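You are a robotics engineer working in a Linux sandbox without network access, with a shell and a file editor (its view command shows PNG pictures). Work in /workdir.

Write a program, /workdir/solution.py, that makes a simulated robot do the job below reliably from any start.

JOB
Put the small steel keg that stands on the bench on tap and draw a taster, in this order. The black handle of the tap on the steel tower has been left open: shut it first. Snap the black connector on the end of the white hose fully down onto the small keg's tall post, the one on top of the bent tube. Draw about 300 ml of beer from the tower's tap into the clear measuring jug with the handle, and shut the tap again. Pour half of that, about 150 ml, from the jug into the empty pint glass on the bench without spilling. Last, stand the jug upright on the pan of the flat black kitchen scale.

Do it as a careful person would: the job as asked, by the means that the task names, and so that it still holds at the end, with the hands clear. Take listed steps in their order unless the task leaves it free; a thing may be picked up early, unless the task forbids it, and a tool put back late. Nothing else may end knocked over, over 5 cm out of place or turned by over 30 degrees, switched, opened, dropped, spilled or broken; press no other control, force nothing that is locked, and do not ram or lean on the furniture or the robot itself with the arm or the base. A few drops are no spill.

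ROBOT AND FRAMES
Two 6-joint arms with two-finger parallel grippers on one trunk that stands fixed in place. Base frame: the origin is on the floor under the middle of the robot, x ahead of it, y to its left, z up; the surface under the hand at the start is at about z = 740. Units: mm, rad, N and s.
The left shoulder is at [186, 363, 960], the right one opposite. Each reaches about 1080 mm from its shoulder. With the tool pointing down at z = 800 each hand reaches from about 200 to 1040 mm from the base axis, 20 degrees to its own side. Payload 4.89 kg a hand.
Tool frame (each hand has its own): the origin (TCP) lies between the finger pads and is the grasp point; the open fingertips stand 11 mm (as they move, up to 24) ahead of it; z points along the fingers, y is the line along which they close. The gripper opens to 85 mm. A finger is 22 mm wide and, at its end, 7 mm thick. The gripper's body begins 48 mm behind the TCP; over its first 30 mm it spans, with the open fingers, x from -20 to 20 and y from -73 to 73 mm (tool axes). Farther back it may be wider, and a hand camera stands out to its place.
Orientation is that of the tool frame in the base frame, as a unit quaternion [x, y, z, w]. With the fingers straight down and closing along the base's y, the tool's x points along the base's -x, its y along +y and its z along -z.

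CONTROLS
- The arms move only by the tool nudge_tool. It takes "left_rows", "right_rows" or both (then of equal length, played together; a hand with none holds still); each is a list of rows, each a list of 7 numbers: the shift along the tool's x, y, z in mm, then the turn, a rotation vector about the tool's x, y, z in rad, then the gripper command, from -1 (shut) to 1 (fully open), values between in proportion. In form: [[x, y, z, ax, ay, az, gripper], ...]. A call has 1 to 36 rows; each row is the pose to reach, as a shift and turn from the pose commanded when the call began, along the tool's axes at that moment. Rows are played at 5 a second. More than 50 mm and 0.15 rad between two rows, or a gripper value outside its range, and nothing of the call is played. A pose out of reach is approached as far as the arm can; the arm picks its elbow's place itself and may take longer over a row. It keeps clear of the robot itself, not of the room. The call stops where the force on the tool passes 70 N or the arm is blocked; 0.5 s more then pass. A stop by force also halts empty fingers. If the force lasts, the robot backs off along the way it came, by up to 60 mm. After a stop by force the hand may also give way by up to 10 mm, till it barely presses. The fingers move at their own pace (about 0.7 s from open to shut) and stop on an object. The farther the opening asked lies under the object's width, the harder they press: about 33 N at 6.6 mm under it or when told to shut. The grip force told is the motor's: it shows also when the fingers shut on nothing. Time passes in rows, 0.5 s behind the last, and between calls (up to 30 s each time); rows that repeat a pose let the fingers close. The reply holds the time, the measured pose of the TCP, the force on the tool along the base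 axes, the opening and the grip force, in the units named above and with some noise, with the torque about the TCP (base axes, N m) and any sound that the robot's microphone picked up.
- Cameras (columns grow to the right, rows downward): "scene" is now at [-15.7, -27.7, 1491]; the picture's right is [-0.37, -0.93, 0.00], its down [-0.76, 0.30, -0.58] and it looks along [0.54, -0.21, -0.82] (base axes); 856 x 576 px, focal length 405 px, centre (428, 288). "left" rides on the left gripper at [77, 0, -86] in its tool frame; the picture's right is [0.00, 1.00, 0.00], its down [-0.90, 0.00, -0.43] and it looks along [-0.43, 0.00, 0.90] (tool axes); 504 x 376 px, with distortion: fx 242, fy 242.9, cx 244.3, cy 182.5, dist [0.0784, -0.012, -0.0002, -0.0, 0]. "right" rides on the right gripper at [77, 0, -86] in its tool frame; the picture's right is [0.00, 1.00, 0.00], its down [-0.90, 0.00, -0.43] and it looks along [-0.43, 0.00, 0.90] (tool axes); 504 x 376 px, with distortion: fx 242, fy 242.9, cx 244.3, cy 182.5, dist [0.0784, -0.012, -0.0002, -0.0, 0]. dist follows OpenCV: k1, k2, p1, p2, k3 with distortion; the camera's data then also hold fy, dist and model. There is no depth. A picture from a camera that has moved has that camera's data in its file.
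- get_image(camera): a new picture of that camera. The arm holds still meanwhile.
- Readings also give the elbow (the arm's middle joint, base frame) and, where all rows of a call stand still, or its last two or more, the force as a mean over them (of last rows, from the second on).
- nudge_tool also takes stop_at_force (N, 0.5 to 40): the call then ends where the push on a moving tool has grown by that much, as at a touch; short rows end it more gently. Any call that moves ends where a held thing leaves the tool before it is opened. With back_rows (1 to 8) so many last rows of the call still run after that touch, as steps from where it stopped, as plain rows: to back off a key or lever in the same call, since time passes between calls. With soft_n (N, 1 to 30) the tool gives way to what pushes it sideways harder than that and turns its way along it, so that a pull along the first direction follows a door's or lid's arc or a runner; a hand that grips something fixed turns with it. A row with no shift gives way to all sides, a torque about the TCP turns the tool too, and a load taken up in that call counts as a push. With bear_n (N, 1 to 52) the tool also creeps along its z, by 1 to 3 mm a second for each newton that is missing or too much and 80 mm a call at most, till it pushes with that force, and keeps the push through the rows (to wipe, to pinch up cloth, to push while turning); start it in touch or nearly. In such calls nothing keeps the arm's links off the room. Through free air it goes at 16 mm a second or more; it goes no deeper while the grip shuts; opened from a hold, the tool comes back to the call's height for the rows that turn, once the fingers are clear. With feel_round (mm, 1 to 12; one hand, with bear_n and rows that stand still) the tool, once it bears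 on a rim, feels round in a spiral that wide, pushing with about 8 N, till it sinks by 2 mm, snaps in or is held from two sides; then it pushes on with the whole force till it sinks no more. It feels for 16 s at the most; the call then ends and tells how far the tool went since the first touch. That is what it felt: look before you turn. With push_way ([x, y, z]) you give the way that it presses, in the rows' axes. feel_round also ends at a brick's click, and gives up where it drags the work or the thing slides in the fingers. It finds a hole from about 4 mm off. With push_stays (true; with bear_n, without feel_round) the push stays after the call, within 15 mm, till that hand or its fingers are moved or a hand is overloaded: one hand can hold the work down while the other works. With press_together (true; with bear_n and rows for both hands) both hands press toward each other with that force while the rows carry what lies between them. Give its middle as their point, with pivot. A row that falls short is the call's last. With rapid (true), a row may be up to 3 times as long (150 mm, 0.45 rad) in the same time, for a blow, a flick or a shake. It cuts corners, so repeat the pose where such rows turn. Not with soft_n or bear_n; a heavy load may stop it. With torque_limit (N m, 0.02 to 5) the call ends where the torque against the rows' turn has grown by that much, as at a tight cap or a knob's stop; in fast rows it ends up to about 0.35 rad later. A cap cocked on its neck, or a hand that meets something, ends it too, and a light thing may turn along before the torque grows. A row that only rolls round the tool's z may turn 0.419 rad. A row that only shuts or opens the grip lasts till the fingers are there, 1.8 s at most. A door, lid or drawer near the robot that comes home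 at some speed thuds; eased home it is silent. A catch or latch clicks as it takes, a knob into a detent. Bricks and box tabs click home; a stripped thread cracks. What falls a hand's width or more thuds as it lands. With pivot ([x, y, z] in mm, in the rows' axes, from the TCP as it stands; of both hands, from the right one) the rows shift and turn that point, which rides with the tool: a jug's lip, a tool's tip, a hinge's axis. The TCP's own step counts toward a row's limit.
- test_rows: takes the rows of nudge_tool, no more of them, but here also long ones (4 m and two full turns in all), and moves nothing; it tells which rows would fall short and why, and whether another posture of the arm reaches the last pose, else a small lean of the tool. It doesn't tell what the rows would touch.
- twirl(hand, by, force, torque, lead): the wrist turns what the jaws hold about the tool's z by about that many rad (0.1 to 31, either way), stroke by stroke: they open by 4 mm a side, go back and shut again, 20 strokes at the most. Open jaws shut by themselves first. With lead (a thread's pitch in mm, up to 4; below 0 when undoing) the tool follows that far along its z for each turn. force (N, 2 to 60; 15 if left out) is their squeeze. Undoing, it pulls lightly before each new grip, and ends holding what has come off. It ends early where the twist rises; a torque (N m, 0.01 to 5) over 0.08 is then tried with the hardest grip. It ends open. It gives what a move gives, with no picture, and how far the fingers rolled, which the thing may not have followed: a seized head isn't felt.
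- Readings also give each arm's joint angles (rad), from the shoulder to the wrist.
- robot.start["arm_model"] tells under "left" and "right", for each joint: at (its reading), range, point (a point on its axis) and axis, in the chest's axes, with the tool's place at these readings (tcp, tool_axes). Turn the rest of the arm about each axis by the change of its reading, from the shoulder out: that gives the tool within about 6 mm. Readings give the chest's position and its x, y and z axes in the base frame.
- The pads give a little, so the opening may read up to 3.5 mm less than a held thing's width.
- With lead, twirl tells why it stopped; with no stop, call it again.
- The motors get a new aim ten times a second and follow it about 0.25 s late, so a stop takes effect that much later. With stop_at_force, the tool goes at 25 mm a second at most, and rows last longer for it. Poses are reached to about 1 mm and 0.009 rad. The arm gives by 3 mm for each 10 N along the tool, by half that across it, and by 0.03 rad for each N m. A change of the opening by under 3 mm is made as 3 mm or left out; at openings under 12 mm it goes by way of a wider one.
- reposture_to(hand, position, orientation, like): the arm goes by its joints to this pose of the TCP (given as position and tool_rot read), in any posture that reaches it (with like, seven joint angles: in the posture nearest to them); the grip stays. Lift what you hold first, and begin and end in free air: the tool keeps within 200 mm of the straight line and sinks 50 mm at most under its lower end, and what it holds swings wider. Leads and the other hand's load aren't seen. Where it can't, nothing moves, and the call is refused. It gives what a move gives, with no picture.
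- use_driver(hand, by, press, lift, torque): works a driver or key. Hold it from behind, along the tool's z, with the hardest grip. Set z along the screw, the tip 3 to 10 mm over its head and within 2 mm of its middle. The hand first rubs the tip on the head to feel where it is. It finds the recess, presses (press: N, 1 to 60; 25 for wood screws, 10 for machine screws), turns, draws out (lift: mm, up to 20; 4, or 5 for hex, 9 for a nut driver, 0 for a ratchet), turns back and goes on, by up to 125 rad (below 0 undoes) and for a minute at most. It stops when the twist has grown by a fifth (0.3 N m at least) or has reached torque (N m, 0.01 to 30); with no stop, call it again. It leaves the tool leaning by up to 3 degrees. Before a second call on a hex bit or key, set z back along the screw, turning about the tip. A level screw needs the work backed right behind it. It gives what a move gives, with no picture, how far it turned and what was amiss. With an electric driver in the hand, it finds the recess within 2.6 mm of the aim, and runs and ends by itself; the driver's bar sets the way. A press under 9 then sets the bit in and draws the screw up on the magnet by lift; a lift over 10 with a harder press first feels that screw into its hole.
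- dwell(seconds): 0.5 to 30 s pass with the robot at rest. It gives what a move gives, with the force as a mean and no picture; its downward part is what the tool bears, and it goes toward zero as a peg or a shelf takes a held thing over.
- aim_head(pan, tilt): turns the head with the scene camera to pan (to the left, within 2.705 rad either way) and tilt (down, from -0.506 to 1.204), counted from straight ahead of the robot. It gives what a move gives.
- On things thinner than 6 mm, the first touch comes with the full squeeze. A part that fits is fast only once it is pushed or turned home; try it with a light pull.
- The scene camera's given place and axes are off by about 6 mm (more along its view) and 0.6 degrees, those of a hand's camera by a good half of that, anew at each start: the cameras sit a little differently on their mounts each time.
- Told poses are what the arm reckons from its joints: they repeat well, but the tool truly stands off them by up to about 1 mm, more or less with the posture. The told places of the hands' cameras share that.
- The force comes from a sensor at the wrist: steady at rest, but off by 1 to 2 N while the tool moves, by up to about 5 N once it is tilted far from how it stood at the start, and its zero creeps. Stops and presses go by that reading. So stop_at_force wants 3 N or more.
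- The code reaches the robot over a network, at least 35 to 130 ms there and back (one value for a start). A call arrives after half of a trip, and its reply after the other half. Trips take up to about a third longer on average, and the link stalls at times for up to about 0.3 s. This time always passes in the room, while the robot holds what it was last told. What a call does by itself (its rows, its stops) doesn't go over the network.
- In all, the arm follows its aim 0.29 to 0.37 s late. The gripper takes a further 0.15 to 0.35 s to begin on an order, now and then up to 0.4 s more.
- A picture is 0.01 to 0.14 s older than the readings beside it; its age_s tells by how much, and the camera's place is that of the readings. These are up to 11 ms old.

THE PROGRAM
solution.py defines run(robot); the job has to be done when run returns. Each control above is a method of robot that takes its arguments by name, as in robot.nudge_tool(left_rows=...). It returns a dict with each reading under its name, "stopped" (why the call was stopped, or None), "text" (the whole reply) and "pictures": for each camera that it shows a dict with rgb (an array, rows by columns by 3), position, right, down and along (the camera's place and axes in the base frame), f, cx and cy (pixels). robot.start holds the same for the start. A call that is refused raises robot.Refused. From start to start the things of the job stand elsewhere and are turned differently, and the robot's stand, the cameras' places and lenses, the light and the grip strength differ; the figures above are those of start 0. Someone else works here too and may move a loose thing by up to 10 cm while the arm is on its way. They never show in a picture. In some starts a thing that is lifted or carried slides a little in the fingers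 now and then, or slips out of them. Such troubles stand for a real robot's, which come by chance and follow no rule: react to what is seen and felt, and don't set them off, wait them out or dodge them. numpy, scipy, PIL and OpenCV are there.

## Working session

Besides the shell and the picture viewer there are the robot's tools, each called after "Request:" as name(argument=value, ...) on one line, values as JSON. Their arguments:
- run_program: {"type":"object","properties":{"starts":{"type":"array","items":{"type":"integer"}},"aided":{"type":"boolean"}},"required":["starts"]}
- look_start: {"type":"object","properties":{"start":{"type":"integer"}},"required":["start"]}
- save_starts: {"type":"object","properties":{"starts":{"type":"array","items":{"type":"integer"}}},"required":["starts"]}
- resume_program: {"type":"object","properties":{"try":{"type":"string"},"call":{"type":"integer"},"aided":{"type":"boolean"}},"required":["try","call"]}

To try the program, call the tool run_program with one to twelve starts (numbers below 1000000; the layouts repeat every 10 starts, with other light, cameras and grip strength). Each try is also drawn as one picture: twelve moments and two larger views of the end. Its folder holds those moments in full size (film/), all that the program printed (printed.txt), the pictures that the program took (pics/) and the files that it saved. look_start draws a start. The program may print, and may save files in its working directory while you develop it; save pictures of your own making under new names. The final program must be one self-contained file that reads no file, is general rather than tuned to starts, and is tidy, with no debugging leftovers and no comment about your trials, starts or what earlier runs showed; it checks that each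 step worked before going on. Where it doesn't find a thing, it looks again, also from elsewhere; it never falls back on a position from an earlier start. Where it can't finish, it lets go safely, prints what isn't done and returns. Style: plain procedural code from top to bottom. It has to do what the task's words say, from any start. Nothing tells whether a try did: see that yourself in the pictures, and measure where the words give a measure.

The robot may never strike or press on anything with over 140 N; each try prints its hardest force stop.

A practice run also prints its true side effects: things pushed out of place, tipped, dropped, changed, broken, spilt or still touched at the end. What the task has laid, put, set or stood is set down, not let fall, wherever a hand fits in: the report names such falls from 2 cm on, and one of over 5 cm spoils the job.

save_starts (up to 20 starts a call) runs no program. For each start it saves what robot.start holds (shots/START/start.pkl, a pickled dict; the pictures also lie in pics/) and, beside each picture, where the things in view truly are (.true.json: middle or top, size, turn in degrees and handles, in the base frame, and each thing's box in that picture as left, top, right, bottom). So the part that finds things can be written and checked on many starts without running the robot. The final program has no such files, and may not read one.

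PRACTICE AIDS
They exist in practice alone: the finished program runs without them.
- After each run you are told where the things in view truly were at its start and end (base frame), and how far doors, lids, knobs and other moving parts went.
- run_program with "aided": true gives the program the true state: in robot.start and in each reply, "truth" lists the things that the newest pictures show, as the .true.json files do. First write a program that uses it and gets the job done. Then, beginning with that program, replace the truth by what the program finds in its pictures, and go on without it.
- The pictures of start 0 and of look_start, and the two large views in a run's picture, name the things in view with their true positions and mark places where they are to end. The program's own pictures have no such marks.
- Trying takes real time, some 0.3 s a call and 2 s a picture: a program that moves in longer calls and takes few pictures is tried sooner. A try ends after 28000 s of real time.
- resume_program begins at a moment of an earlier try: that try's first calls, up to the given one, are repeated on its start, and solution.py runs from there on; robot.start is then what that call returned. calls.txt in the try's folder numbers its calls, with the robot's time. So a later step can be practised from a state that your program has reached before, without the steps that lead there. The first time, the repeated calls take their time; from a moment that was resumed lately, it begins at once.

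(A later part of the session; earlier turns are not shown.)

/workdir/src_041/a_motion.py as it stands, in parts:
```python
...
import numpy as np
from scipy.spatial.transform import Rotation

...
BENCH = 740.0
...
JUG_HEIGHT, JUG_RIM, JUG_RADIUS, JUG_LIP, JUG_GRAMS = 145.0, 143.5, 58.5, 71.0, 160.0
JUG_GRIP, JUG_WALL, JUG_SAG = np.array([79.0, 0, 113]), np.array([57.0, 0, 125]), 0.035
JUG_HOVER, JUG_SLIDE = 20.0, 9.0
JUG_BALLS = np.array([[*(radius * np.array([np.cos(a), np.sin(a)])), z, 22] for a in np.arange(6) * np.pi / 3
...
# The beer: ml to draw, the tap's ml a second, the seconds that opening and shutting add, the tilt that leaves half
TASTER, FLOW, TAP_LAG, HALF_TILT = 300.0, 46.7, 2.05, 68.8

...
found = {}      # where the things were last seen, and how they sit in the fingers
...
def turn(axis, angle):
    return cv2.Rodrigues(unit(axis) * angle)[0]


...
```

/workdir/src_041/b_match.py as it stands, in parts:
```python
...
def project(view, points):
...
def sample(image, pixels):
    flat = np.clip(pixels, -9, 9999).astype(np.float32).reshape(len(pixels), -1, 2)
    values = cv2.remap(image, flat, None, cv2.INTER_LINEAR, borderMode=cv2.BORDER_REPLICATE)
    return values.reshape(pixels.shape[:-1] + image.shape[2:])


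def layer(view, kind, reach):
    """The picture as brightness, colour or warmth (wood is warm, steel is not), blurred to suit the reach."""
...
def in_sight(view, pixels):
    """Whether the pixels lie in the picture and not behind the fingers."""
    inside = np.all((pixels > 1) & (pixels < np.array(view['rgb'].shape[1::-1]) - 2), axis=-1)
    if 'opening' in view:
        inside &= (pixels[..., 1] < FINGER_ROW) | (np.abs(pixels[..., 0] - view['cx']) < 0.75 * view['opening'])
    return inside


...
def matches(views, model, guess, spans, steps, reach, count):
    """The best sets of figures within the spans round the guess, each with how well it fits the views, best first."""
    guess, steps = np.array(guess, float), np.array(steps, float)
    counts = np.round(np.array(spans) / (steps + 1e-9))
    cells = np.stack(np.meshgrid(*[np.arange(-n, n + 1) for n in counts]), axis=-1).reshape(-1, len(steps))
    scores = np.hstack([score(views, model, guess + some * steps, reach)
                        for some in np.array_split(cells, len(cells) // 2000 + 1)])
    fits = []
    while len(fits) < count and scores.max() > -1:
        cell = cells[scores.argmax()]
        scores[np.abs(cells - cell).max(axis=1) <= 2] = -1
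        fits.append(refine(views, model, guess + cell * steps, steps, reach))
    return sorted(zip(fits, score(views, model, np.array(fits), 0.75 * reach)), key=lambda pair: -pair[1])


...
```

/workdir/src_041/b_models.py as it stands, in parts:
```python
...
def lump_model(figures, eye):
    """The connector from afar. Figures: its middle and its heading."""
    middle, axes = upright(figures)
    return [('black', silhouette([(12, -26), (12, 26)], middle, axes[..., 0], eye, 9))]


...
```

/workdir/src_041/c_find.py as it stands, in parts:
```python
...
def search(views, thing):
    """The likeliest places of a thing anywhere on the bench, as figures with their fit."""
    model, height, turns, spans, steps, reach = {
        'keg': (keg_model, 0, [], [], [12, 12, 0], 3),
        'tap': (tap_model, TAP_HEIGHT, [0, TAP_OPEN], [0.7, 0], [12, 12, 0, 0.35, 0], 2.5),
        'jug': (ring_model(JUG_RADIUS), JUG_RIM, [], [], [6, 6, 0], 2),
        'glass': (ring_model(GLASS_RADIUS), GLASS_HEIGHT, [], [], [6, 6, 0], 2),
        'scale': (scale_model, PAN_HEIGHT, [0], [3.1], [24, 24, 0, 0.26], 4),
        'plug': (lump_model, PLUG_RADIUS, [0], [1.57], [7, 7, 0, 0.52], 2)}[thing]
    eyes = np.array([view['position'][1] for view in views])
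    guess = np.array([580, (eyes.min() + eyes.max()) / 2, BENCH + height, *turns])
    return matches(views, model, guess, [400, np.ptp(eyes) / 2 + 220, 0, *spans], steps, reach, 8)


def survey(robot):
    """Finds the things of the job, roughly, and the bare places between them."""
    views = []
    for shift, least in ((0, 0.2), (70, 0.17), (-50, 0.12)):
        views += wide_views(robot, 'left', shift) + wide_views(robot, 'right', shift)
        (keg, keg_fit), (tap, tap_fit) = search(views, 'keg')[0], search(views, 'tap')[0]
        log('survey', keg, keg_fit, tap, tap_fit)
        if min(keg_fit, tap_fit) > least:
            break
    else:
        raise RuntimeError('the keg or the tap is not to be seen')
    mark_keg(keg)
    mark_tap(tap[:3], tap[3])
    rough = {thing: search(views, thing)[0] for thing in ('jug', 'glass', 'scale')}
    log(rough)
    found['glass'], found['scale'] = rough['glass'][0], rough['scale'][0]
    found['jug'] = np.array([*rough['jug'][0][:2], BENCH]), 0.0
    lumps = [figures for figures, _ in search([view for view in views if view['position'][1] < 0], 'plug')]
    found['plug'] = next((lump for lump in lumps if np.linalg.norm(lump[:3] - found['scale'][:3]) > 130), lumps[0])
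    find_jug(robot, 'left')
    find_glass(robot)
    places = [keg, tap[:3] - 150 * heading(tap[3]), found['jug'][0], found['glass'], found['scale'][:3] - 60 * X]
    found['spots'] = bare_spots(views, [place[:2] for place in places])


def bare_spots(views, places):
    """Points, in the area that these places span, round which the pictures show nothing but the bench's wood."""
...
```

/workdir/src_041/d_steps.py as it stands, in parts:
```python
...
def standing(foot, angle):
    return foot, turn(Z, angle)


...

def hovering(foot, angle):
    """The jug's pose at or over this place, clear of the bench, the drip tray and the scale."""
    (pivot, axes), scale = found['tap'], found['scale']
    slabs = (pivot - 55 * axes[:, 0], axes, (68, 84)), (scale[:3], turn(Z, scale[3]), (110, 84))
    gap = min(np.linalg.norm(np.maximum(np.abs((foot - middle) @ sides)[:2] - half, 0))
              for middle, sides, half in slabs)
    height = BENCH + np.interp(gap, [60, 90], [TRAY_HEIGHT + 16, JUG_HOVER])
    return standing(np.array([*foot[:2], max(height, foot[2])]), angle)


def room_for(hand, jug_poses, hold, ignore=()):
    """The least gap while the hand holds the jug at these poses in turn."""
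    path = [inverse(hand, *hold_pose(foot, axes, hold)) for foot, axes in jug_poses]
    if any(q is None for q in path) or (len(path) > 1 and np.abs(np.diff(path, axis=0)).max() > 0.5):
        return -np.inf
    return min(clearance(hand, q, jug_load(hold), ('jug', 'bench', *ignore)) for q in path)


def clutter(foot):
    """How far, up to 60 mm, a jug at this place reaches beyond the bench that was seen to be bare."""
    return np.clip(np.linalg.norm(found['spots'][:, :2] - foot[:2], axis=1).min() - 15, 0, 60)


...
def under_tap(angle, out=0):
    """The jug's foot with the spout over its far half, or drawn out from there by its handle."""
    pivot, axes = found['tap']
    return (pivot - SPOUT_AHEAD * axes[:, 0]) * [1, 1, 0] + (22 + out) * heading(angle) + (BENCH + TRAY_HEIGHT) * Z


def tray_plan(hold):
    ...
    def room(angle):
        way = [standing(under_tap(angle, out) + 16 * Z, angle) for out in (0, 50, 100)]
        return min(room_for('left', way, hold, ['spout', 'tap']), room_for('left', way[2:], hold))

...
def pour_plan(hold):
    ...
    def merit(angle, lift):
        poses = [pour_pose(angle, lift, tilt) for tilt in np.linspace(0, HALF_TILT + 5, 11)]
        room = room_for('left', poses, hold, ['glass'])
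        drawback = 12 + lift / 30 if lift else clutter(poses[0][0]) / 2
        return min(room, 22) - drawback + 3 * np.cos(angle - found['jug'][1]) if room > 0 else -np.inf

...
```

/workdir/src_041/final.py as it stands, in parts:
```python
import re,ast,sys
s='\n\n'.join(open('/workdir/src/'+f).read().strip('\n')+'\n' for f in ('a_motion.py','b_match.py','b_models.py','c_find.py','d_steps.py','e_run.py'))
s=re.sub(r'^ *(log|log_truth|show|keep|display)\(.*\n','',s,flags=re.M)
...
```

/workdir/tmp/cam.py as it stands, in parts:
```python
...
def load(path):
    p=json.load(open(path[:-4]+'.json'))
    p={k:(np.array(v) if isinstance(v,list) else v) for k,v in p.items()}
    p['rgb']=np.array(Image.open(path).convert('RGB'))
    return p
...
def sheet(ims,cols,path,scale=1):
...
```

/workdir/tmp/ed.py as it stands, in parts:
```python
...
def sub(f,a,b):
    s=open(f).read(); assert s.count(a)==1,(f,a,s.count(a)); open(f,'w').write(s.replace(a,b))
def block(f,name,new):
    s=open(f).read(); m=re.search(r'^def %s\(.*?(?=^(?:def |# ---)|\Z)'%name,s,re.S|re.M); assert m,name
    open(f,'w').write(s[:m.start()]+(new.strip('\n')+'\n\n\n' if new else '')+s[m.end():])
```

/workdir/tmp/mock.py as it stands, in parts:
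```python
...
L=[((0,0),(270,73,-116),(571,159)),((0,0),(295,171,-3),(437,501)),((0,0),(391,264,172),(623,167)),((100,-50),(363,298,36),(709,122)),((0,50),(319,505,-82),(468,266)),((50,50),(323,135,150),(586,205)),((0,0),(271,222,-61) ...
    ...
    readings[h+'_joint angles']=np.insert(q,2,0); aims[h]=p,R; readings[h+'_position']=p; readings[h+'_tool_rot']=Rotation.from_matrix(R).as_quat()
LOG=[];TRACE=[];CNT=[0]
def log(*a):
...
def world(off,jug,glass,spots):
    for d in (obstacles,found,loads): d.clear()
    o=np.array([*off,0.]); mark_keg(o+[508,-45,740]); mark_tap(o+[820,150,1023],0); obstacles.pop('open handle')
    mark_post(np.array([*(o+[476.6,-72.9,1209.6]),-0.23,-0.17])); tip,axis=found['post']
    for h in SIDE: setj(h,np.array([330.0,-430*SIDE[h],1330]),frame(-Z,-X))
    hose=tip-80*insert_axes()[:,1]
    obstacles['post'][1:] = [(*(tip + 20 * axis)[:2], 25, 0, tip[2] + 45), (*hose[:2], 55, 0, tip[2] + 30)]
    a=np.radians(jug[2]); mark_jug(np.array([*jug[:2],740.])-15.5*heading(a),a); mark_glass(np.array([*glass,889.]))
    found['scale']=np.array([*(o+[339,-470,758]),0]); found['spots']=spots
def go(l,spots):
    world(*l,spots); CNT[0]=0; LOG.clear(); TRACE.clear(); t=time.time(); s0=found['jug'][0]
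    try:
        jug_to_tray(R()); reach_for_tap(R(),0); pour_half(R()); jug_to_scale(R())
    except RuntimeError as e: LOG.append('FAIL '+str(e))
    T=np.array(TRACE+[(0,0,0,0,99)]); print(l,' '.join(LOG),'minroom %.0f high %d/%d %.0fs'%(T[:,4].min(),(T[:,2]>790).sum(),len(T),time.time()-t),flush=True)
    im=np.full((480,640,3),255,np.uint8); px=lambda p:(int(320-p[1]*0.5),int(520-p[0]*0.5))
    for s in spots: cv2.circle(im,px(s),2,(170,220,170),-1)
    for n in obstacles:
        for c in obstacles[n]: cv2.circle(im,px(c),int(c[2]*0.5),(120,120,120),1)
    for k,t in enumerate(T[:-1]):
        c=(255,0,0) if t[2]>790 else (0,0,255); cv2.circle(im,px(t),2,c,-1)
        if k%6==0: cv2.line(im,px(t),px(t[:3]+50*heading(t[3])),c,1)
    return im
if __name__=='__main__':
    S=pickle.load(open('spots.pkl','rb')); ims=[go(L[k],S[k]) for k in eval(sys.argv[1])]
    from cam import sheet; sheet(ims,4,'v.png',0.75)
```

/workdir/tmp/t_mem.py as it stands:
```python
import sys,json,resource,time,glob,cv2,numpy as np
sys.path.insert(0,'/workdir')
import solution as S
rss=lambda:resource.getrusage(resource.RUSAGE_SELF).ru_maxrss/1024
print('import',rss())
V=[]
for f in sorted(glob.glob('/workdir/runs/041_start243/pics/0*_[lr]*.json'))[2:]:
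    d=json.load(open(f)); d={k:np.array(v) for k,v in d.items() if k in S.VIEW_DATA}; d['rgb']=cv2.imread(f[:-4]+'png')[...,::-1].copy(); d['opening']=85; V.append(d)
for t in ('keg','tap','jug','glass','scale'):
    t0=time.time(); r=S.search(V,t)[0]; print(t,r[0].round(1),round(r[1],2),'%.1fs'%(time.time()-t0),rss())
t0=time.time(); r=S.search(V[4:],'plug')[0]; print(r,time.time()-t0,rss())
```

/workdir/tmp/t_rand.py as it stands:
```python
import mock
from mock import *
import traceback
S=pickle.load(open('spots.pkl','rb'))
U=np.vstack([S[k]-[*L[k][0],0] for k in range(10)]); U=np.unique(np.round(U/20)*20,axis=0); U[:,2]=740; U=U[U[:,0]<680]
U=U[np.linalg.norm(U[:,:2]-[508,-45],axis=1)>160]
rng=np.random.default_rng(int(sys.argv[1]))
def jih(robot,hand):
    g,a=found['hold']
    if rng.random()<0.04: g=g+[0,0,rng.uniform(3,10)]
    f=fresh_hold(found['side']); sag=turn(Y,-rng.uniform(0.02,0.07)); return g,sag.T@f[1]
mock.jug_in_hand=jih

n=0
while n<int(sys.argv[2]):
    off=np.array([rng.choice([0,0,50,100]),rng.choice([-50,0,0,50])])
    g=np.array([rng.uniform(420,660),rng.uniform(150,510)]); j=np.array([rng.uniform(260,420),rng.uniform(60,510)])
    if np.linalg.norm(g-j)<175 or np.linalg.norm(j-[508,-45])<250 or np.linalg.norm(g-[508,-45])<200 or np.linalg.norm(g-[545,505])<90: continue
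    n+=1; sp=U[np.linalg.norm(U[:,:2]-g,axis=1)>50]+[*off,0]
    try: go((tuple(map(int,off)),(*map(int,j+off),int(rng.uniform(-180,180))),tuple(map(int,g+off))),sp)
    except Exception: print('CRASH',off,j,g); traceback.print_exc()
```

```bash
cd /workdir/tmp; cat t_bulk.py; cat disp2.py; cat ../src/x_dbg.py; cat ../src/b_models.py
```

```text
from dat import data,sheet,lab
exec(''.join(open('/workdir/src/'+f).read() for f in ('a_motion.py','b_match.py','b_models.py','c_find.py')))
import pickle
R=['038_start200','038_start201','038_start202','040_start213','040_start214','040_start215','035_start146','040_start217','040_start218','038_start209']
ims=[];ALL=[]
for r in R:
    D=data(r,['survey'])[:8]; M=data(r,['tap'])[0]
    views=[]
    for k,e in enumerate(D):
        v=dict(e['pic']); h='left' if k<4 else 'right'
        v['position']=v['position']-Rotation.from_quat(e['r'][h+'_tool_rot']).as_matrix()@M['mounts'][h]['error']; views.append(v)
    ALL.append((views,M['found']))
    grid = np.dstack(np.broadcast_arrays(*np.ogrid[150:950:5, -650:650:5], BENCH)).astype(float)
    votes=0
    for view in views:
        pixels = project(view, grid)
        seen, colour = in_sight(view, pixels), sample(layer(view, 'any', 1.5), pixels)
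        if seen.sum() > 300:
            usual = np.percentile(colour[seen], 60, axis=0)
            wood = np.all(colour[..., :2] > usual[:2] / 2, axis=2) & (np.abs(colour[..., 2] - usual[2]) < 0.25)
            votes = votes + seen * (wood - 0.4)
    m=np.uint8(votes<=0); b=cv2.morphologyEx(m,cv2.MORPH_OPEN,cv2.getStructuringElement(cv2.MORPH_ELLIPSE,(5,5)))
    im=np.dstack([255-80*m-100*b]*3).astype(np.uint8); im[b>0]=(200,0,0)
    ims.append(lab(cv2.resize(im[::-1,::-1],None,fx=2,fy=2,interpolation=0),r))
    for v in views:
        for k in [k for k in v if not isinstance(k,str)]: del v[k]
pickle.dump(ALL,open('surveys.pkl','wb'))
sheet(ims,3,'v.png',1)
import sys,glob,cv2,numpy as np
ims=[]
for d in sorted(sum([glob.glob('/workdir/runs/%s_*'%r) for r in sys.argv[1:]],[])):
    im=cv2.imread(d+'/film.png')[600:,640:]
    c=im[40:200,180:340][::-1,::-1].copy(); c=cv2.resize(c,None,fx=2,fy=2,interpolation=cv2.INTER_CUBIC)
    cv2.putText(c,d.split('/')[-1],(2,14),0,0.5,(0,255,255),1); ims.append(c)
while len(ims)%6: ims.append(0*ims[0])
cv2.imwrite('v.png',np.vstack([np.hstack(ims[k:k+6]) for k in range(0,len(ims),6)]))
import pickle,time
np.set_printoptions(precision=2,suppress=True,linewidth=250)
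DATA=[]; LAST={}
np.set_printoptions(legacy='1.25')
def log(*a): print('%.0f'%readings['time_s'],*[round(float(x),2) if isinstance(x,(float,np.floating)) else x for x in a],file=open('log.txt','a'))
def log_truth(r): LAST.update(r)
def show(h,tag='',when=True):
    if not when: return
    r=readings; log(tag,'p',r[h+'_position'],'F',r[h+'_contact_force'],'w',r[h+'_width'],(r['stopped'] or '')[11:330 if tag in('feel','push') else 60].replace('the force on the tool',''),[l for l in r['text'].split('\n') if l.startswith('heard') or 'reach' in l] or '')
def things():
    T=LAST.get('truth',[]); T=T['things'] if isinstance(T,dict) else T
    return {t['name']:t for t in T}
def keep(tag,*pics):
    for pic in pics: keep1(tag,pic)
def keep1(tag,pic):
    n=len(DATA); cv2.imwrite('d%03d.png'%n,pic['rgb'][...,::-1])
    DATA.append(dict(tag=tag,pic={k:v for k,v in pic.items() if k!='rgb' and isinstance(k,str)},truth=things(),r={k:v for k,v in readings.items() if k not in('pictures','truth','text','arm_model')},found=pickle.loads(pickle.dumps({k:v for k,v in found.items() if k not in('views','spots')})),mounts=dict(mounts)))
    pickle.dump(DATA,open('data.pkl','wb'))
def display(robot):
    for v in look_at(robot,'right',pan_centre()-90*X,300,[0,0.5,-0.5],1.5): keep('display',v)
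# ---------------------------------------------------------------- the outlines of the things
# A model takes rows of figures and the camera's place. It gives the strokes of the outline, by their kind of evidence.

def fingers_model(figures, eye):
    """The tips of the open fingers in the tool's frame. Figures: their shift."""
    one = strokes_along([(9.6, 50.7, 0), (9.6, 50.7, 10), (9.6, 42.5, 10), (-9.6, 42.5, 10), (-9.6, 42.5, -4)], 2)
    return [('dark', np.vstack([one, one[:, ::-1] * [1, -1, 1]]) + figures[:, None, None])]


def upright(figures):
    """Place and axes from figures that begin with x, y, z and a heading."""
    return figures[:, :3], turned(np.outer(figures[:, 3], Z))


def box(ahead, length, width, height):
    """The sides of a level rectangle, without its corners."""
    sides = [strokes_along([turn(Z, k * np.pi / 2) @ [0.5, y, 0] for y in (-0.4, 0.4)], 0.11) for k in range(4)]
    return np.vstack(sides) * [length, width, 0] + [ahead, 0, height]


def keg_model(figures, eye):
    """Figures: the middle of its foot."""
    axes = facing(figures, Z, eye)
    outline = np.vstack([arc(110, KEG_HEIGHT, 0, 180, 14), arc(KEG_RADIUS, 3, 180, 360, 14),
                         flanks([(106, 30), (106, KEG_HEIGHT - 30)], 25)])
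    return [('steel', placed(outline, figures, axes)),
            ('dark', placed(arc(100, KEG_HEIGHT, 0, 360, 20), figures, axes))]


def handle_model(figures, eye):
    """The tap's handle. Figures: its pivot, the heading away from the spout, and how far it is open."""
    pivot, axes = upright(figures)
    lever = (axes @ turned(np.outer(figures[:, 4], -Y)))[..., 2]
    outline = np.vstack([flanks([(6.3, 20), (10.8, 94)], 5), arc(10.8, 101, 20, 160, 5)])
    return [('dark', placed(outline, pivot, facing(pivot, lever, eye)))]


def tap_model(figures, eye):
    """The handle with the tower and the drip tray."""
    pivot, axes = upright(figures)
    tower, outline = pivot + 80 * axes[..., 0], np.vstack([flanks([(38, -200), (38, 20)], 25), arc(39, 37, 0, 180, 10)])
    return handle_model(figures, eye) + [('any', placed(outline, tower, facing(tower, Z, eye))),
                                         ('dark', placed(box(-55, 136, 168, -267), pivot, axes))]


def scale_model(figures, eye):
    """Figures: the middle of its top and its heading, away from the display."""
    return [('black', placed(box(0, 219, 168, 0), *upright(figures))),
            ('dark', placed(box(-85, 26, 60, 0)[::2, ::-1], *upright(figures)))]


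def ring_model(radius):
    """A thin dark rim. Figures: its middle."""
    return lambda figures, eye: [('line', arc(radius, 0, count=36) + figures[:, None, None])]


def jug_rim(start, end, count):
    rim = arc(1, 0, start, end, count)
    from_lip = np.abs(np.arctan2(rim[..., 1:2], -rim[..., :1]))
    return rim * (JUG_RADIUS + (JUG_LIP - JUG_RADIUS) * np.exp(-(from_lip / 0.3) ** 2)) + JUG_RIM * Z


def jug_model(figures, eye):
    """The rim with its lip, and the end of the handle. Figures: the middle of the foot and the handle's heading."""
    lines = [jug_rim(-140, 140, 40), jug_rim(140, 220, 24), strokes_along([(97.5, -8, 117), (97.5, 8, 117)], 1.2)]
    return [('line', placed(np.vstack(lines), *upright(figures)))]


def plug_model(figures, eye):
    """The connector with its hose barb. Figures: the pose of its collar, x toward its top and y along the barb."""
    collar, axes = posed(figures)
    profile = [(13, -COLLAR), (13, COLLAR), (10, 11), (10, 34), (13, 35), (13, 41), (12, 42.3)]
    barb = collar + 26 * axes[..., 0]
    return [('dark', silhouette(profile, collar, axes[..., 0], eye, 3.5)),
            ('dark', placed(flanks([(6.5, 13), (6.5, 23), (0, 24.5)], 2), barb, facing(barb, axes[..., 1], eye)))]


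def slid(collar, slides):
    """Where a held connector's collar is after a slide: out of the fingers or, below zero, down its own axis."""
    return collar + slides * np.where(slides > 0, Z, X)


def mouth_model(collar):
    """The near edge of a held connector's mouth, in the tool's frame. Figure: its slide."""
    edge = arc(13, -COLLAR, 220, 320, 10)
    return lambda slides, eye: [('dark', placed(edge, slid(collar, slides), facing(slid(collar, slides), X, eye)))]


def lump_model(figures, eye):
    """The connector from afar. Figures: its middle and its heading."""
    middle, axes = upright(figures)
    return [('black', silhouette([(12, -26), (12, 26)], middle, axes[..., 0], eye, 9))]


def leaning(figures):
    """Place and axis from figures that are x, y, z and how far the axis leans along x and y."""
    return figures[:, :3], np.column_stack([figures[:, 3:], np.sqrt(1 - (figures[:, 3:] ** 2).sum(axis=1))])


def tip_model(figures, eye):
    """The tall post with its O-ring and its nut. Figures: its tip and its lean."""
    tip, axis = leaning(figures)
    axes = facing(tip, axis, eye)
    return [('any', placed(flanks([(9, -34), (9, -22)], 4), tip, axes)),
            ('any', silhouette([(7.5, -18), (7.25, 0)], tip, axis, eye, 3)[:, :-6]),
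            ('line', placed(arc(7.3, -2.5, 220, 320, 6), tip, axes))]


def post_model(figures, eye):
    """The tall post with the straight part of its tube."""
    tip, axis = leaning(figures)
    tube = flanks([(4.75, -95), (4.75, -39)], 6)
    return tip_model(figures, eye) + [('any', placed(tube, tip, facing(tip, axis, eye)))]


def post_on_keg(figures):
    """The post's figures from the keg's foot and the heading that the tube is bent to."""
    foot, axes = upright(figures)
    return np.hstack([foot + 42 * axes[..., 0] + POST_HEIGHT * Z, 0.285 * axes[:, :2, 0]])


def rim_arc_model(start, end):
    """The arc of the jug's rim that a hand's camera sees from close by. Figures: the pose of the point to grip."""
    rim = jug_rim(start, end, 24) - JUG_GRIP
    return lambda figures, eye: [('band', placed(rim, *posed(figures)))]
```

```bash
cd /workdir/tmp; cat > e13.py <<'EOF'
from ed import *
sub('b_match.py','len(cells) // 2000 + 1','len(cells) // 300 + 1')
sub('a_motion.py','2.05, 68.8','2.05, 68.5')
sub('a_motion.py','JUG_HOVER, JUG_SLIDE = 20.0, 9.0','JUG_HOVER, JUG_HOP, JUG_SLIDE = 20.0, 38.0, 9.0')
sub('c_find.py',"    found['spots'] = bare_spots(views, [place[:2] for place in places])","    map_bench(views, [place[:2] for place in places])")
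sub('c_find.py',"    lumps = [figures for figures, _ in search([view for view in views if view['position'][1] < 0], 'plug')]\n    found['plug'] = next((lump for lump in lumps if np.linalg.norm(lump[:3] - found['scale'][:3]) > 130), lumps[0])",
 "    plugs = [figures for figures, _ in search([view for view in views if view['position'][1] < 0], 'plug')]\n    found['plug'] = next((plug for plug in plugs if np.linalg.norm(plug[:3] - found['scale'][:3]) > 130), plugs[0])")
sub('c_find.py',"(lump_model,","(far_plug_model,")
sub('b_models.py',"def lump_model(","def far_plug_model(")
block('c_find.py','bare_spots','''
def map_bench(views, places):
    """Marks the spots, in the area that these places span, round which the pictures show nothing but the bench's wood,
    and, farther out as well, the lumps: points of whatever is bulkier than a hose."""
    def disc(cells):
        return cv2.getStructuringElement(cv2.MORPH_ELLIPSE, (cells, cells))

    low, high = np.min(places, axis=0) - 240, np.max(places, axis=0) + 240
    grid = np.dstack(np.broadcast_arrays(*np.ogrid[low[0]:high[0]:5, low[1]:high[1]:5], BENCH))
    inner, votes = np.s_[36:-36, 36:-36], 0
    for view in views:
        pixels = project(view, grid)
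        seen, colour = in_sight(view, pixels), sample(layer(view, 'any', 1.5), pixels)
        if seen[inner].sum() > 300:
            usual = np.percentile(colour[inner][seen[inner]], 60, axis=0)
            wood = np.all(colour[..., :2] > usual[:2] / 2, axis=2) & (np.abs(colour[..., 2] - usual[2]) < 0.25)
            votes = votes + seen * (wood - 0.4)
    bare = cv2.erode(np.uint8(votes[inner] > 0), disc(23), borderValue=0)
    bulky = cv2.morphologyEx(np.uint8(votes < 0), cv2.MORPH_OPEN, disc(5))
    found['spots'] = grid[inner][::4, ::4][bare[::4, ::4] > 0]
    found['lumps'] = KDTree(grid[::2, ::2][bulky[::2, ::2] > 0][:, :2])
''')
sub('a_motion.py','from scipy.spatial.transform import Rotation','from scipy.spatial import KDTree\nfrom scipy.spatial.transform import Rotation')
block('d_steps.py','hovering','''
def gap_to_lumps(foot):
    """How far this place is from the drip tray, the scale and the low things that lie on the bench."""
    (pivot, axes), scale = found['tap'], found['scale']
    slabs = (pivot - 55 * axes[:, 0], axes, (68, 84)), (scale[:3], turn(Z, scale[3]), (110, 84))
    gaps = [np.linalg.norm(np.maximum(np.abs((foot - middle) @ sides)[:2] - half, 0)) for middle, sides, half in slabs]
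    return min(*gaps, found['lumps'].query(foot[:2])[0])


def hovering(foot, angle):
    """The jug's pose at or over this place, as low as it can be carried there."""
    height = BENCH + np.interp(gap_to_lumps(foot), [60, 90], [JUG_HOP, JUG_HOVER])
    return standing(np.array([*foot[:2], max(height, foot[2])]), angle)
''')
sub('d_steps.py',"way = [standing(under_tap(angle, out) + 16 * Z, angle) for out in (0, 50, 100)]","way = [hovering(under_tap(angle, out), angle) for out in (0, 50, 100)]")
sub('d_steps.py',"""        room = room_for('left', poses, hold, ['glass'])
        drawback = 12 + lift / 30 if lift else clutter(poses[0][0]) / 2
""","""        room, foot = room_for('left', poses, hold, ['glass']), poses[0][0]
        crowding = max(0, 80 - gap_to_lumps(foot))
        drawback = 12 + lift / 30 + crowding / 10 if lift else min(clutter(foot) / 2, 12) + crowding
""")
sub('x_dbg.py',"('views','spots')","('views','spots','lumps')")
EOF
python3 e13.py; cd /workdir; python3 src/final.py tmp/cand.py; grep -n "TRAY_HEIGHT" tmp/cand.py
cat > tmp/t_map.py <<'EOF'
import pickle,sys
sys.path.insert(0,'/workdir/tmp')
from cam import sheet
exec(''.join(open('/workdir/src/'+f).read() for f in ('a_motion.py','b_match.py','b_models.py','c_find.py')))
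A=pickle.load(open('/workdir/tmp/surveys.pkl','rb')); out=[]; ims=[]
for views,F in A:
    p,ax=F['tap']
    places=[F['keg'],p-150*ax[:,0],F['jug'][0],F['glass'],F['scale'][:3]-60*X]
    map_bench(views,[q[:2] for q in places]); out.append((found['spots'],found['lumps'].data))
    im=np.full((480,760,3),255,np.uint8); px=lambda p:(int(380-p[1]*0.5),int(500-p[0]*0.5))
    for s in found['spots']: cv2.circle(im,px(s),2,(120,200,120),-1)
    for s in found['lumps'].data: cv2.circle(im,px(s),2,(200,0,0),-1)
    cv2.circle(im,px(F['jug'][0]),29,(0,0,255),1); cv2.circle(im,px(F['glass']),20,(0,0,255),1)
    ims.append(im); print(len(found['spots']),len(found['lumps'].data))
pickle.dump(out,open('/workdir/tmp/maps.pkl','wb')); sheet(ims,3,'/workdir/tmp/v.png',0.7)
EOF
cd tmp; python3 t_map.py
```

```text
unused ['run'] dupes []
unused local fingers_model {'eye'}
unused local scale_model {'eye'}
unused local ring_model {'eye'}
unused local jug_model {'eye'}
unused local rim_arc_model {'eye'}
unused local shift_jug {'hold'}
unused local take_jug {'hold'}
1607 lines
34:TAP_HEIGHT, TAP_GRIP, SPOUT_AHEAD, TRAY_HEIGHT = 283.0, 78.0, 40.0, 18.0
774:                  for floor in (BENCH, BENCH + TRAY_HEIGHT)), key=lambda pair: pair[1])
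1441:    return (pivot - SPOUT_AHEAD * axes[:, 0]) * [1, 1, 0] + (22 + out) * heading(angle) + (BENCH + TRAY_HEIGHT) * Z
120 1830
312 2428
188 1839
276 2578
319 2198
110 2020
201 1993
280 2380
265 2044
276 2688
```

View /workdir/tmp/v.png

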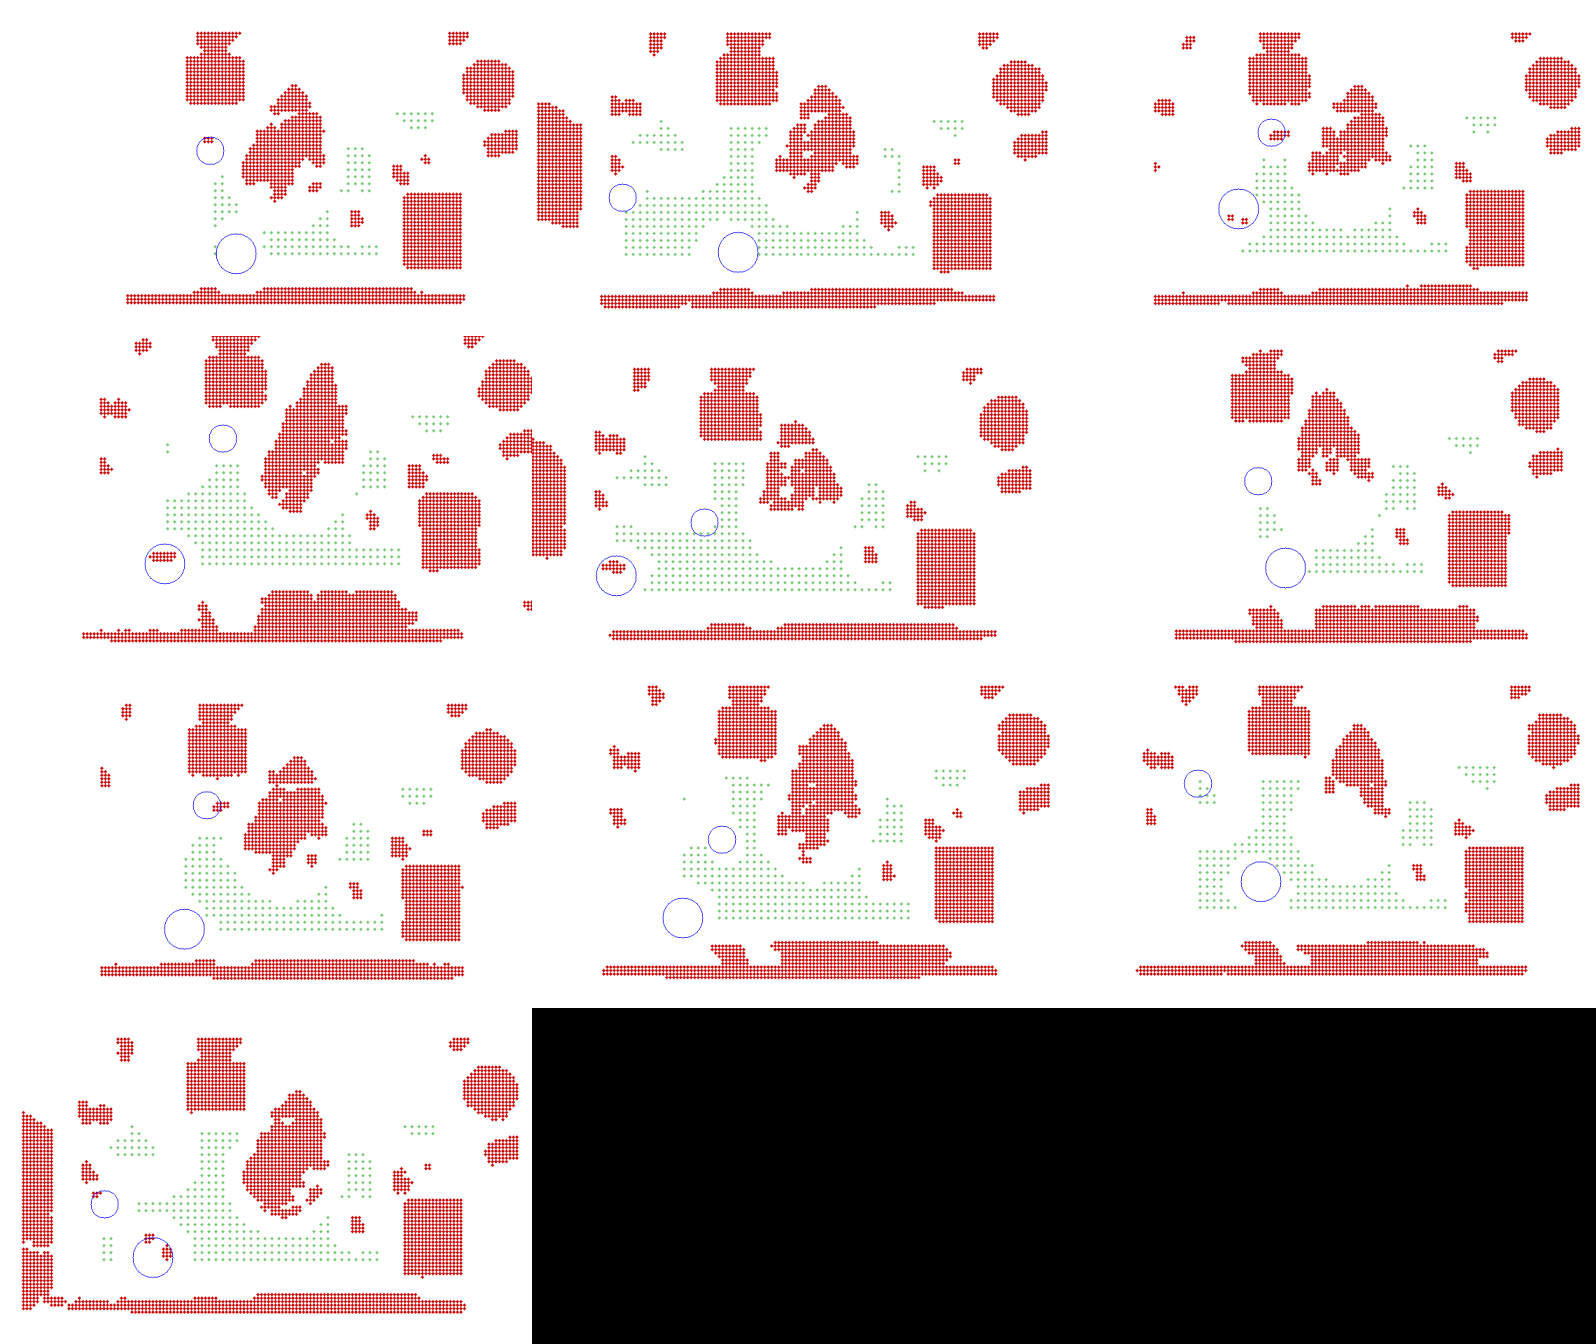

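```bash
cd /workdir/tmp; cat > e14.py <<'EOF'
from ed import *
sub('c_find.py',"""    found['lumps'] = KDTree(grid[::2, ::2][bulky[::2, ::2] > 0][:, :2])
""","""    for vessel in (found['jug'][0], found['glass']):
        bulky[np.linalg.norm((grid - vessel)[..., :2], axis=2) < JUG_LIP] = 0
    found['lumps'] = KDTree(grid[::2, ::2][bulky[::2, ::2] > 0][:, :2])
""")
sub('/workdir/tmp/mock.py',"found['spots']=spots\n","found['spots']=spots; found['lumps']=KDTree(LUMPS[0] if LUMPS else MAPS[9][1]+off)\n")
sub('/workdir/tmp/mock.py',"LOG=[];TRACE","MAPS=pickle.load(open('/workdir/tmp/maps.pkl','rb'));LUMPS=[]\nLOG=[];TRACE")
sub('/workdir/tmp/mock.py',"    for n in obstacles:\n","    for s in found['lumps'].data: cv2.circle(im,px(s),2,(120,190,250),-1)\n    for n in obstacles:\n")
sub('/workdir/tmp/mock.py',"c=(255,0,0) if t[2]>790 else (0,0,255)","c=(255,0,0) if t[2]>790 else (200,0,200) if t[2]>772 else (0,0,255)")
sub('/workdir/tmp/mock.py',"S=pickle.load(open('spots.pkl','rb')); ims=[go(L[k],S[k]) for k in eval(sys.argv[1])]","ims=[]\n    for k in eval(sys.argv[1]): LUMPS[:]=[MAPS[k][1]]; ims.append(go(L[k],MAPS[k][0]))")
EOF
python3 e14.py; cd /workdir/tmp; python3 t_map.py >/dev/null; python3 mock.py "range(10)"
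```

```text
((0, 0), (270, 73, -116), (571, 159)) [763 164]@140,s1,q-2.8>66 [434 146]@180,s1,q1.0>40 pour180/L0/25/c0 [436 159]@180,s-1,q-1.2>1 [294   6]@208,s-1,q-1.2>20 [ 358 -470]@75,s1,q-1.2>48 minroom 16 high 55/300 22s
((0, 0), (295, 171, -3), (437, 501)) [761 161]@150,s1,q-1.3>43 [334 410]@248,s1,q1.2>39 pour250/L0/24/c0 [391 374]@250,s-1,q-0.6>5 [274  30]@250,s-1,q-0.4>24 [ 358 -470]@210,s-1,q1.1>38 minroom 16 high 55/274 7s
((0, 0), (391, 264, 172), (623, 167)) [766 167]@130,s1,q1.5>37 [502 209]@178,s1,q0.8>27 pour149/L0/19/c10 [506 235]@149,s-1,q-1.4>6 [282  49]@121,s-1,q-2.1>22 [ 358 -470]@75,s1,q0.5>37 minroom 9 high 55/256 17s
((100, -50), (363, 298, 36), (709, 122)) [866 117]@130,s1,q-1.1>44 [690 282]@100,s1,q0.8>19 pour100/L0/9/c12 [686 255]@100,s1,q0.1>2 [350  42]@100,s1,q0.1>26 [ 458 -520]@75,s1,q0.7>39 minroom 10 high 55/257 17s
((0, 50), (319, 505, -82), (468, 266)) [758 200]@180,s-1,q-0.5>44 [334 257]@180,s-1,q-1.4>42 pour180/L0/25/c0 [333 266]@180,s-1,q-1.4>1 [274  37]@237,s-1,q-1.5>19 [ 358 -420]@224,s-1,q1.4>38 minroom 16 high 55/271 13s
((50, 50), (323, 135, 150), (586, 205)) [811 211]@150,s1,q1.5>46 [447 199]@180,s1,q1.1>35 pour180/L0/25/c0 [451 205]@180,s-1,q-1.3>1 [327  39]@180,s-1,q-1.3>14 [ 408 -420]@75,s1,q-0.7>37 minroom 16 high 55/258 23s
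((0, 0), (271, 222, -61), (619, 170)) [766 167]@130,s1,q-2.2>57 [504 210]@121,s1,q0.8>26 pour149/L0/18/c12 [502 238]@149,s-1,q-2.6>6 [264  50]@241,s-1,q-2.1>26 [ 358 -470]@210,s-1,q1.4>41 minroom 9 high 55/281 20s
((50, 0), (302, 342, 78), (522, 216)) [811 161]@150,s1,q-0.7>45 [398 285]@149,s1,q1.2>36 pour149/L0/25/c0 [405 284]@149,s1,q0.9>1 [298  45]@149,s1,q0.9>18 [ 408 -470]@75,s1,q-0.1>39 minroom 16 high 55/268 13s
((50, 0), (400, 184, -90), (680, 378)) [808 154]@170,s-1,q0.4>33 [547 210]@172,s1,q1.6>19 pour230/L0/11/c50 [593 275]@230,s-1,q-1.5>11 [327  30]@230,s-1,q-0.6>24 [ 408 -470]@224,s-1,q1.5>37 minroom 16 high 55/249 7s
((0, 0), (301, 327, 11), (440, 464)) [761 161]@150,s1,q-1.6>43 [440 323]@298,s1,q1.2>43 pour270/L0/24/c0 [440 329]@270,s-1,q0.6>5 [280  43]@270,s-1,q0.1>22 [ 358 -470]@210,s-1,q0.7>41 minroom 16 high 55/281 7sTraceback (most recent call last):
  File "/workdir/tmp/t_map.py", line 9, in <module>
    map_bench(views,[q[:2] for q in places]); out.append((found['spots'],found['lumps'].data))
    ~~~~~~~~~^^^^^^^^^^^^^^^^^^^^^^^^^^^^^^^
  File "<string>", line 756, in map_bench
KeyError: 'jug'
```

View /workdir/tmp/v.png

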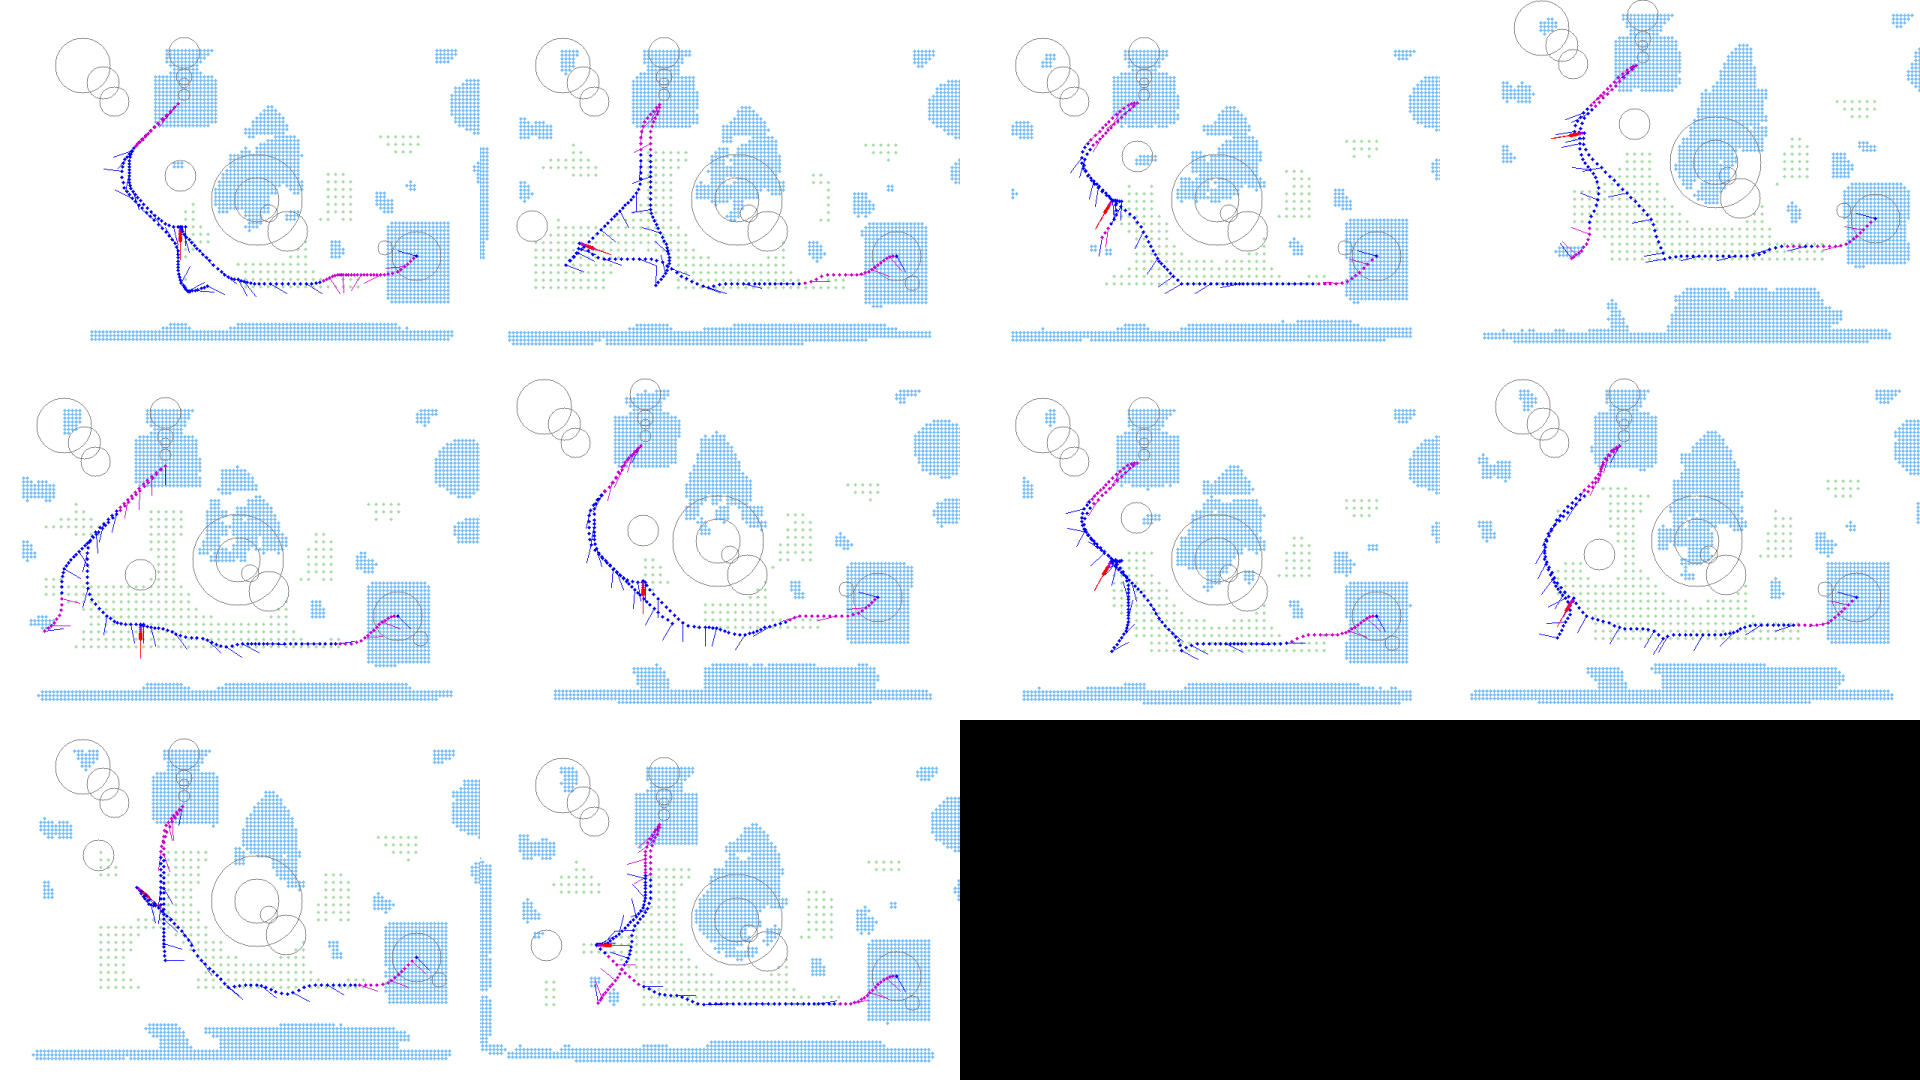

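```bash
cd /workdir/tmp; sed -i "s/    map_bench(views,/    found.update(F); map_bench(views,/" t_map.py; python3 t_map.py | tr '\n' ';'; (python3 t_rand.py 101 20 > r1.txt 2>&1 &) ; python3 mock.py "range(10)" | cut -c1-220; cd /workdir; python3 src/final.py solution.py | tail -1; python3 tmp/t_mem.py; nproc; free -m
```

```text
120 1824;312 2427;188 1816;276 2557;319 2178;110 2020;201 1981;280 2380;265 2044;276 2664;((0, 0), (270, 73, -116), (571, 159)) [763 164]@140,s1,q-2.8>66 [434 146]@180,s1,q1.0>40 pour180/L0/25/c0 [436 159]@180,s-1,q-1.2>1 [294   6]@208,s-1,q-1.2>20 [ 358 -470]@75,s1,q-1.2>48 minroom 16 high 55/300 23s
((0, 0), (295, 171, -3), (437, 501)) [761 161]@150,s1,q-1.3>43 [334 410]@248,s1,q1.2>39 pour250/L0/24/c0 [391 374]@250,s-1,q-0.6>5 [274  30]@250,s-1,q-0.4>24 [ 358 -470]@210,s-1,q1.1>38 minroom 16 high 55/274 8s
((0, 0), (391, 264, 172), (623, 167)) [766 167]@130,s1,q1.5>37 [502 209]@178,s1,q0.8>27 pour149/L0/19/c10 [506 235]@149,s-1,q-1.4>6 [282  49]@121,s-1,q-2.1>22 [ 358 -470]@75,s1,q0.5>37 minroom 9 high 55/254 19s
((100, -50), (363, 298, 36), (709, 122)) [866 117]@130,s1,q-1.1>44 [690 282]@100,s1,q0.8>19 pour100/L0/9/c12 [686 255]@100,s1,q0.1>2 [350  42]@100,s1,q0.1>26 [ 458 -520]@75,s1,q0.7>39 minroom 10 high 55/255 16s
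((0, 50), (319, 505, -82), (468, 266)) [758 200]@180,s-1,q-0.5>44 [334 257]@180,s-1,q-1.4>42 pour180/L0/25/c0 [333 266]@180,s-1,q-1.4>1 [274  37]@237,s-1,q-1.5>19 [ 358 -420]@224,s-1,q1.4>38 minroom 16 high 55/269 13s
((50, 50), (323, 135, 150), (586, 205)) [811 211]@150,s1,q1.5>46 [447 199]@180,s1,q1.1>35 pour180/L0/25/c0 [451 205]@180,s-1,q-1.3>1 [327  39]@180,s-1,q-1.3>14 [ 408 -420]@75,s1,q-0.7>37 minroom 16 high 55/258 23s
((0, 0), (271, 222, -61), (619, 170)) [766 167]@130,s1,q-2.2>57 [504 210]@121,s1,q0.8>26 pour149/L0/18/c12 [502 238]@149,s-1,q-2.6>6 [264  50]@241,s-1,q-2.1>26 [ 358 -470]@210,s-1,q1.4>41 minroom 9 high 55/281 22s
((50, 0), (302, 342, 78), (522, 216)) [811 161]@150,s1,q-0.7>45 [398 285]@149,s1,q1.2>36 pour149/L0/25/c0 [405 284]@149,s1,q0.9>1 [298  45]@149,s1,q0.9>18 [ 408 -470]@75,s1,q-0.1>39 minroom 16 high 55/268 14s
((50, 0), (400, 184, -90), (680, 378)) [808 154]@170,s-1,q0.4>33 [547 210]@172,s1,q1.6>19 pour230/L0/11/c50 [593 275]@230,s-1,q-1.5>11 [327  30]@230,s-1,q-0.6>24 [ 408 -470]@224,s-1,q1.5>37 minroom 16 high 55/249 7s
((0, 0), (301, 327, 11), (440, 464)) [761 161]@150,s1,q-1.6>43 [420 323]@288,s1,q1.2>45 pour270/L0/24/c0 [440 329]@270,s-1,q0.4>4 [280  43]@270,s-1,q0.1>22 [ 358 -470]@210,s-1,q0.7>41 minroom 16 high 55/280 8s
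1609 lines
import 77.49609375
keg [609.1 -97.5 740. ] 0.39 3.1s 195.43359375
tap [9.239e+02 9.910e+01 1.023e+03 0.000e+00 6.000e-01] 0.28 10.9s 329.8359375
jug [350.2 287.1 883.5] 0.24 3.6s 365.96484375
glass [254.6 650.9 889. ] -0.0 3.2s 365.96484375
scale [ 440.1 -524.4  758.     0. ] 0.37 6.6s 434.734375
(array([ 4.73881459e+02, -3.04568376e+02,  7.52700000e+02,  1.36399505e-02]), np.float64(0.5107634911170372)) 2.668593168258667 445.515625
2
               total        used        free      shared  buff/cache   available
Mem:            3984         564        3124          13         527        3419
Swap:              0           0           0
```

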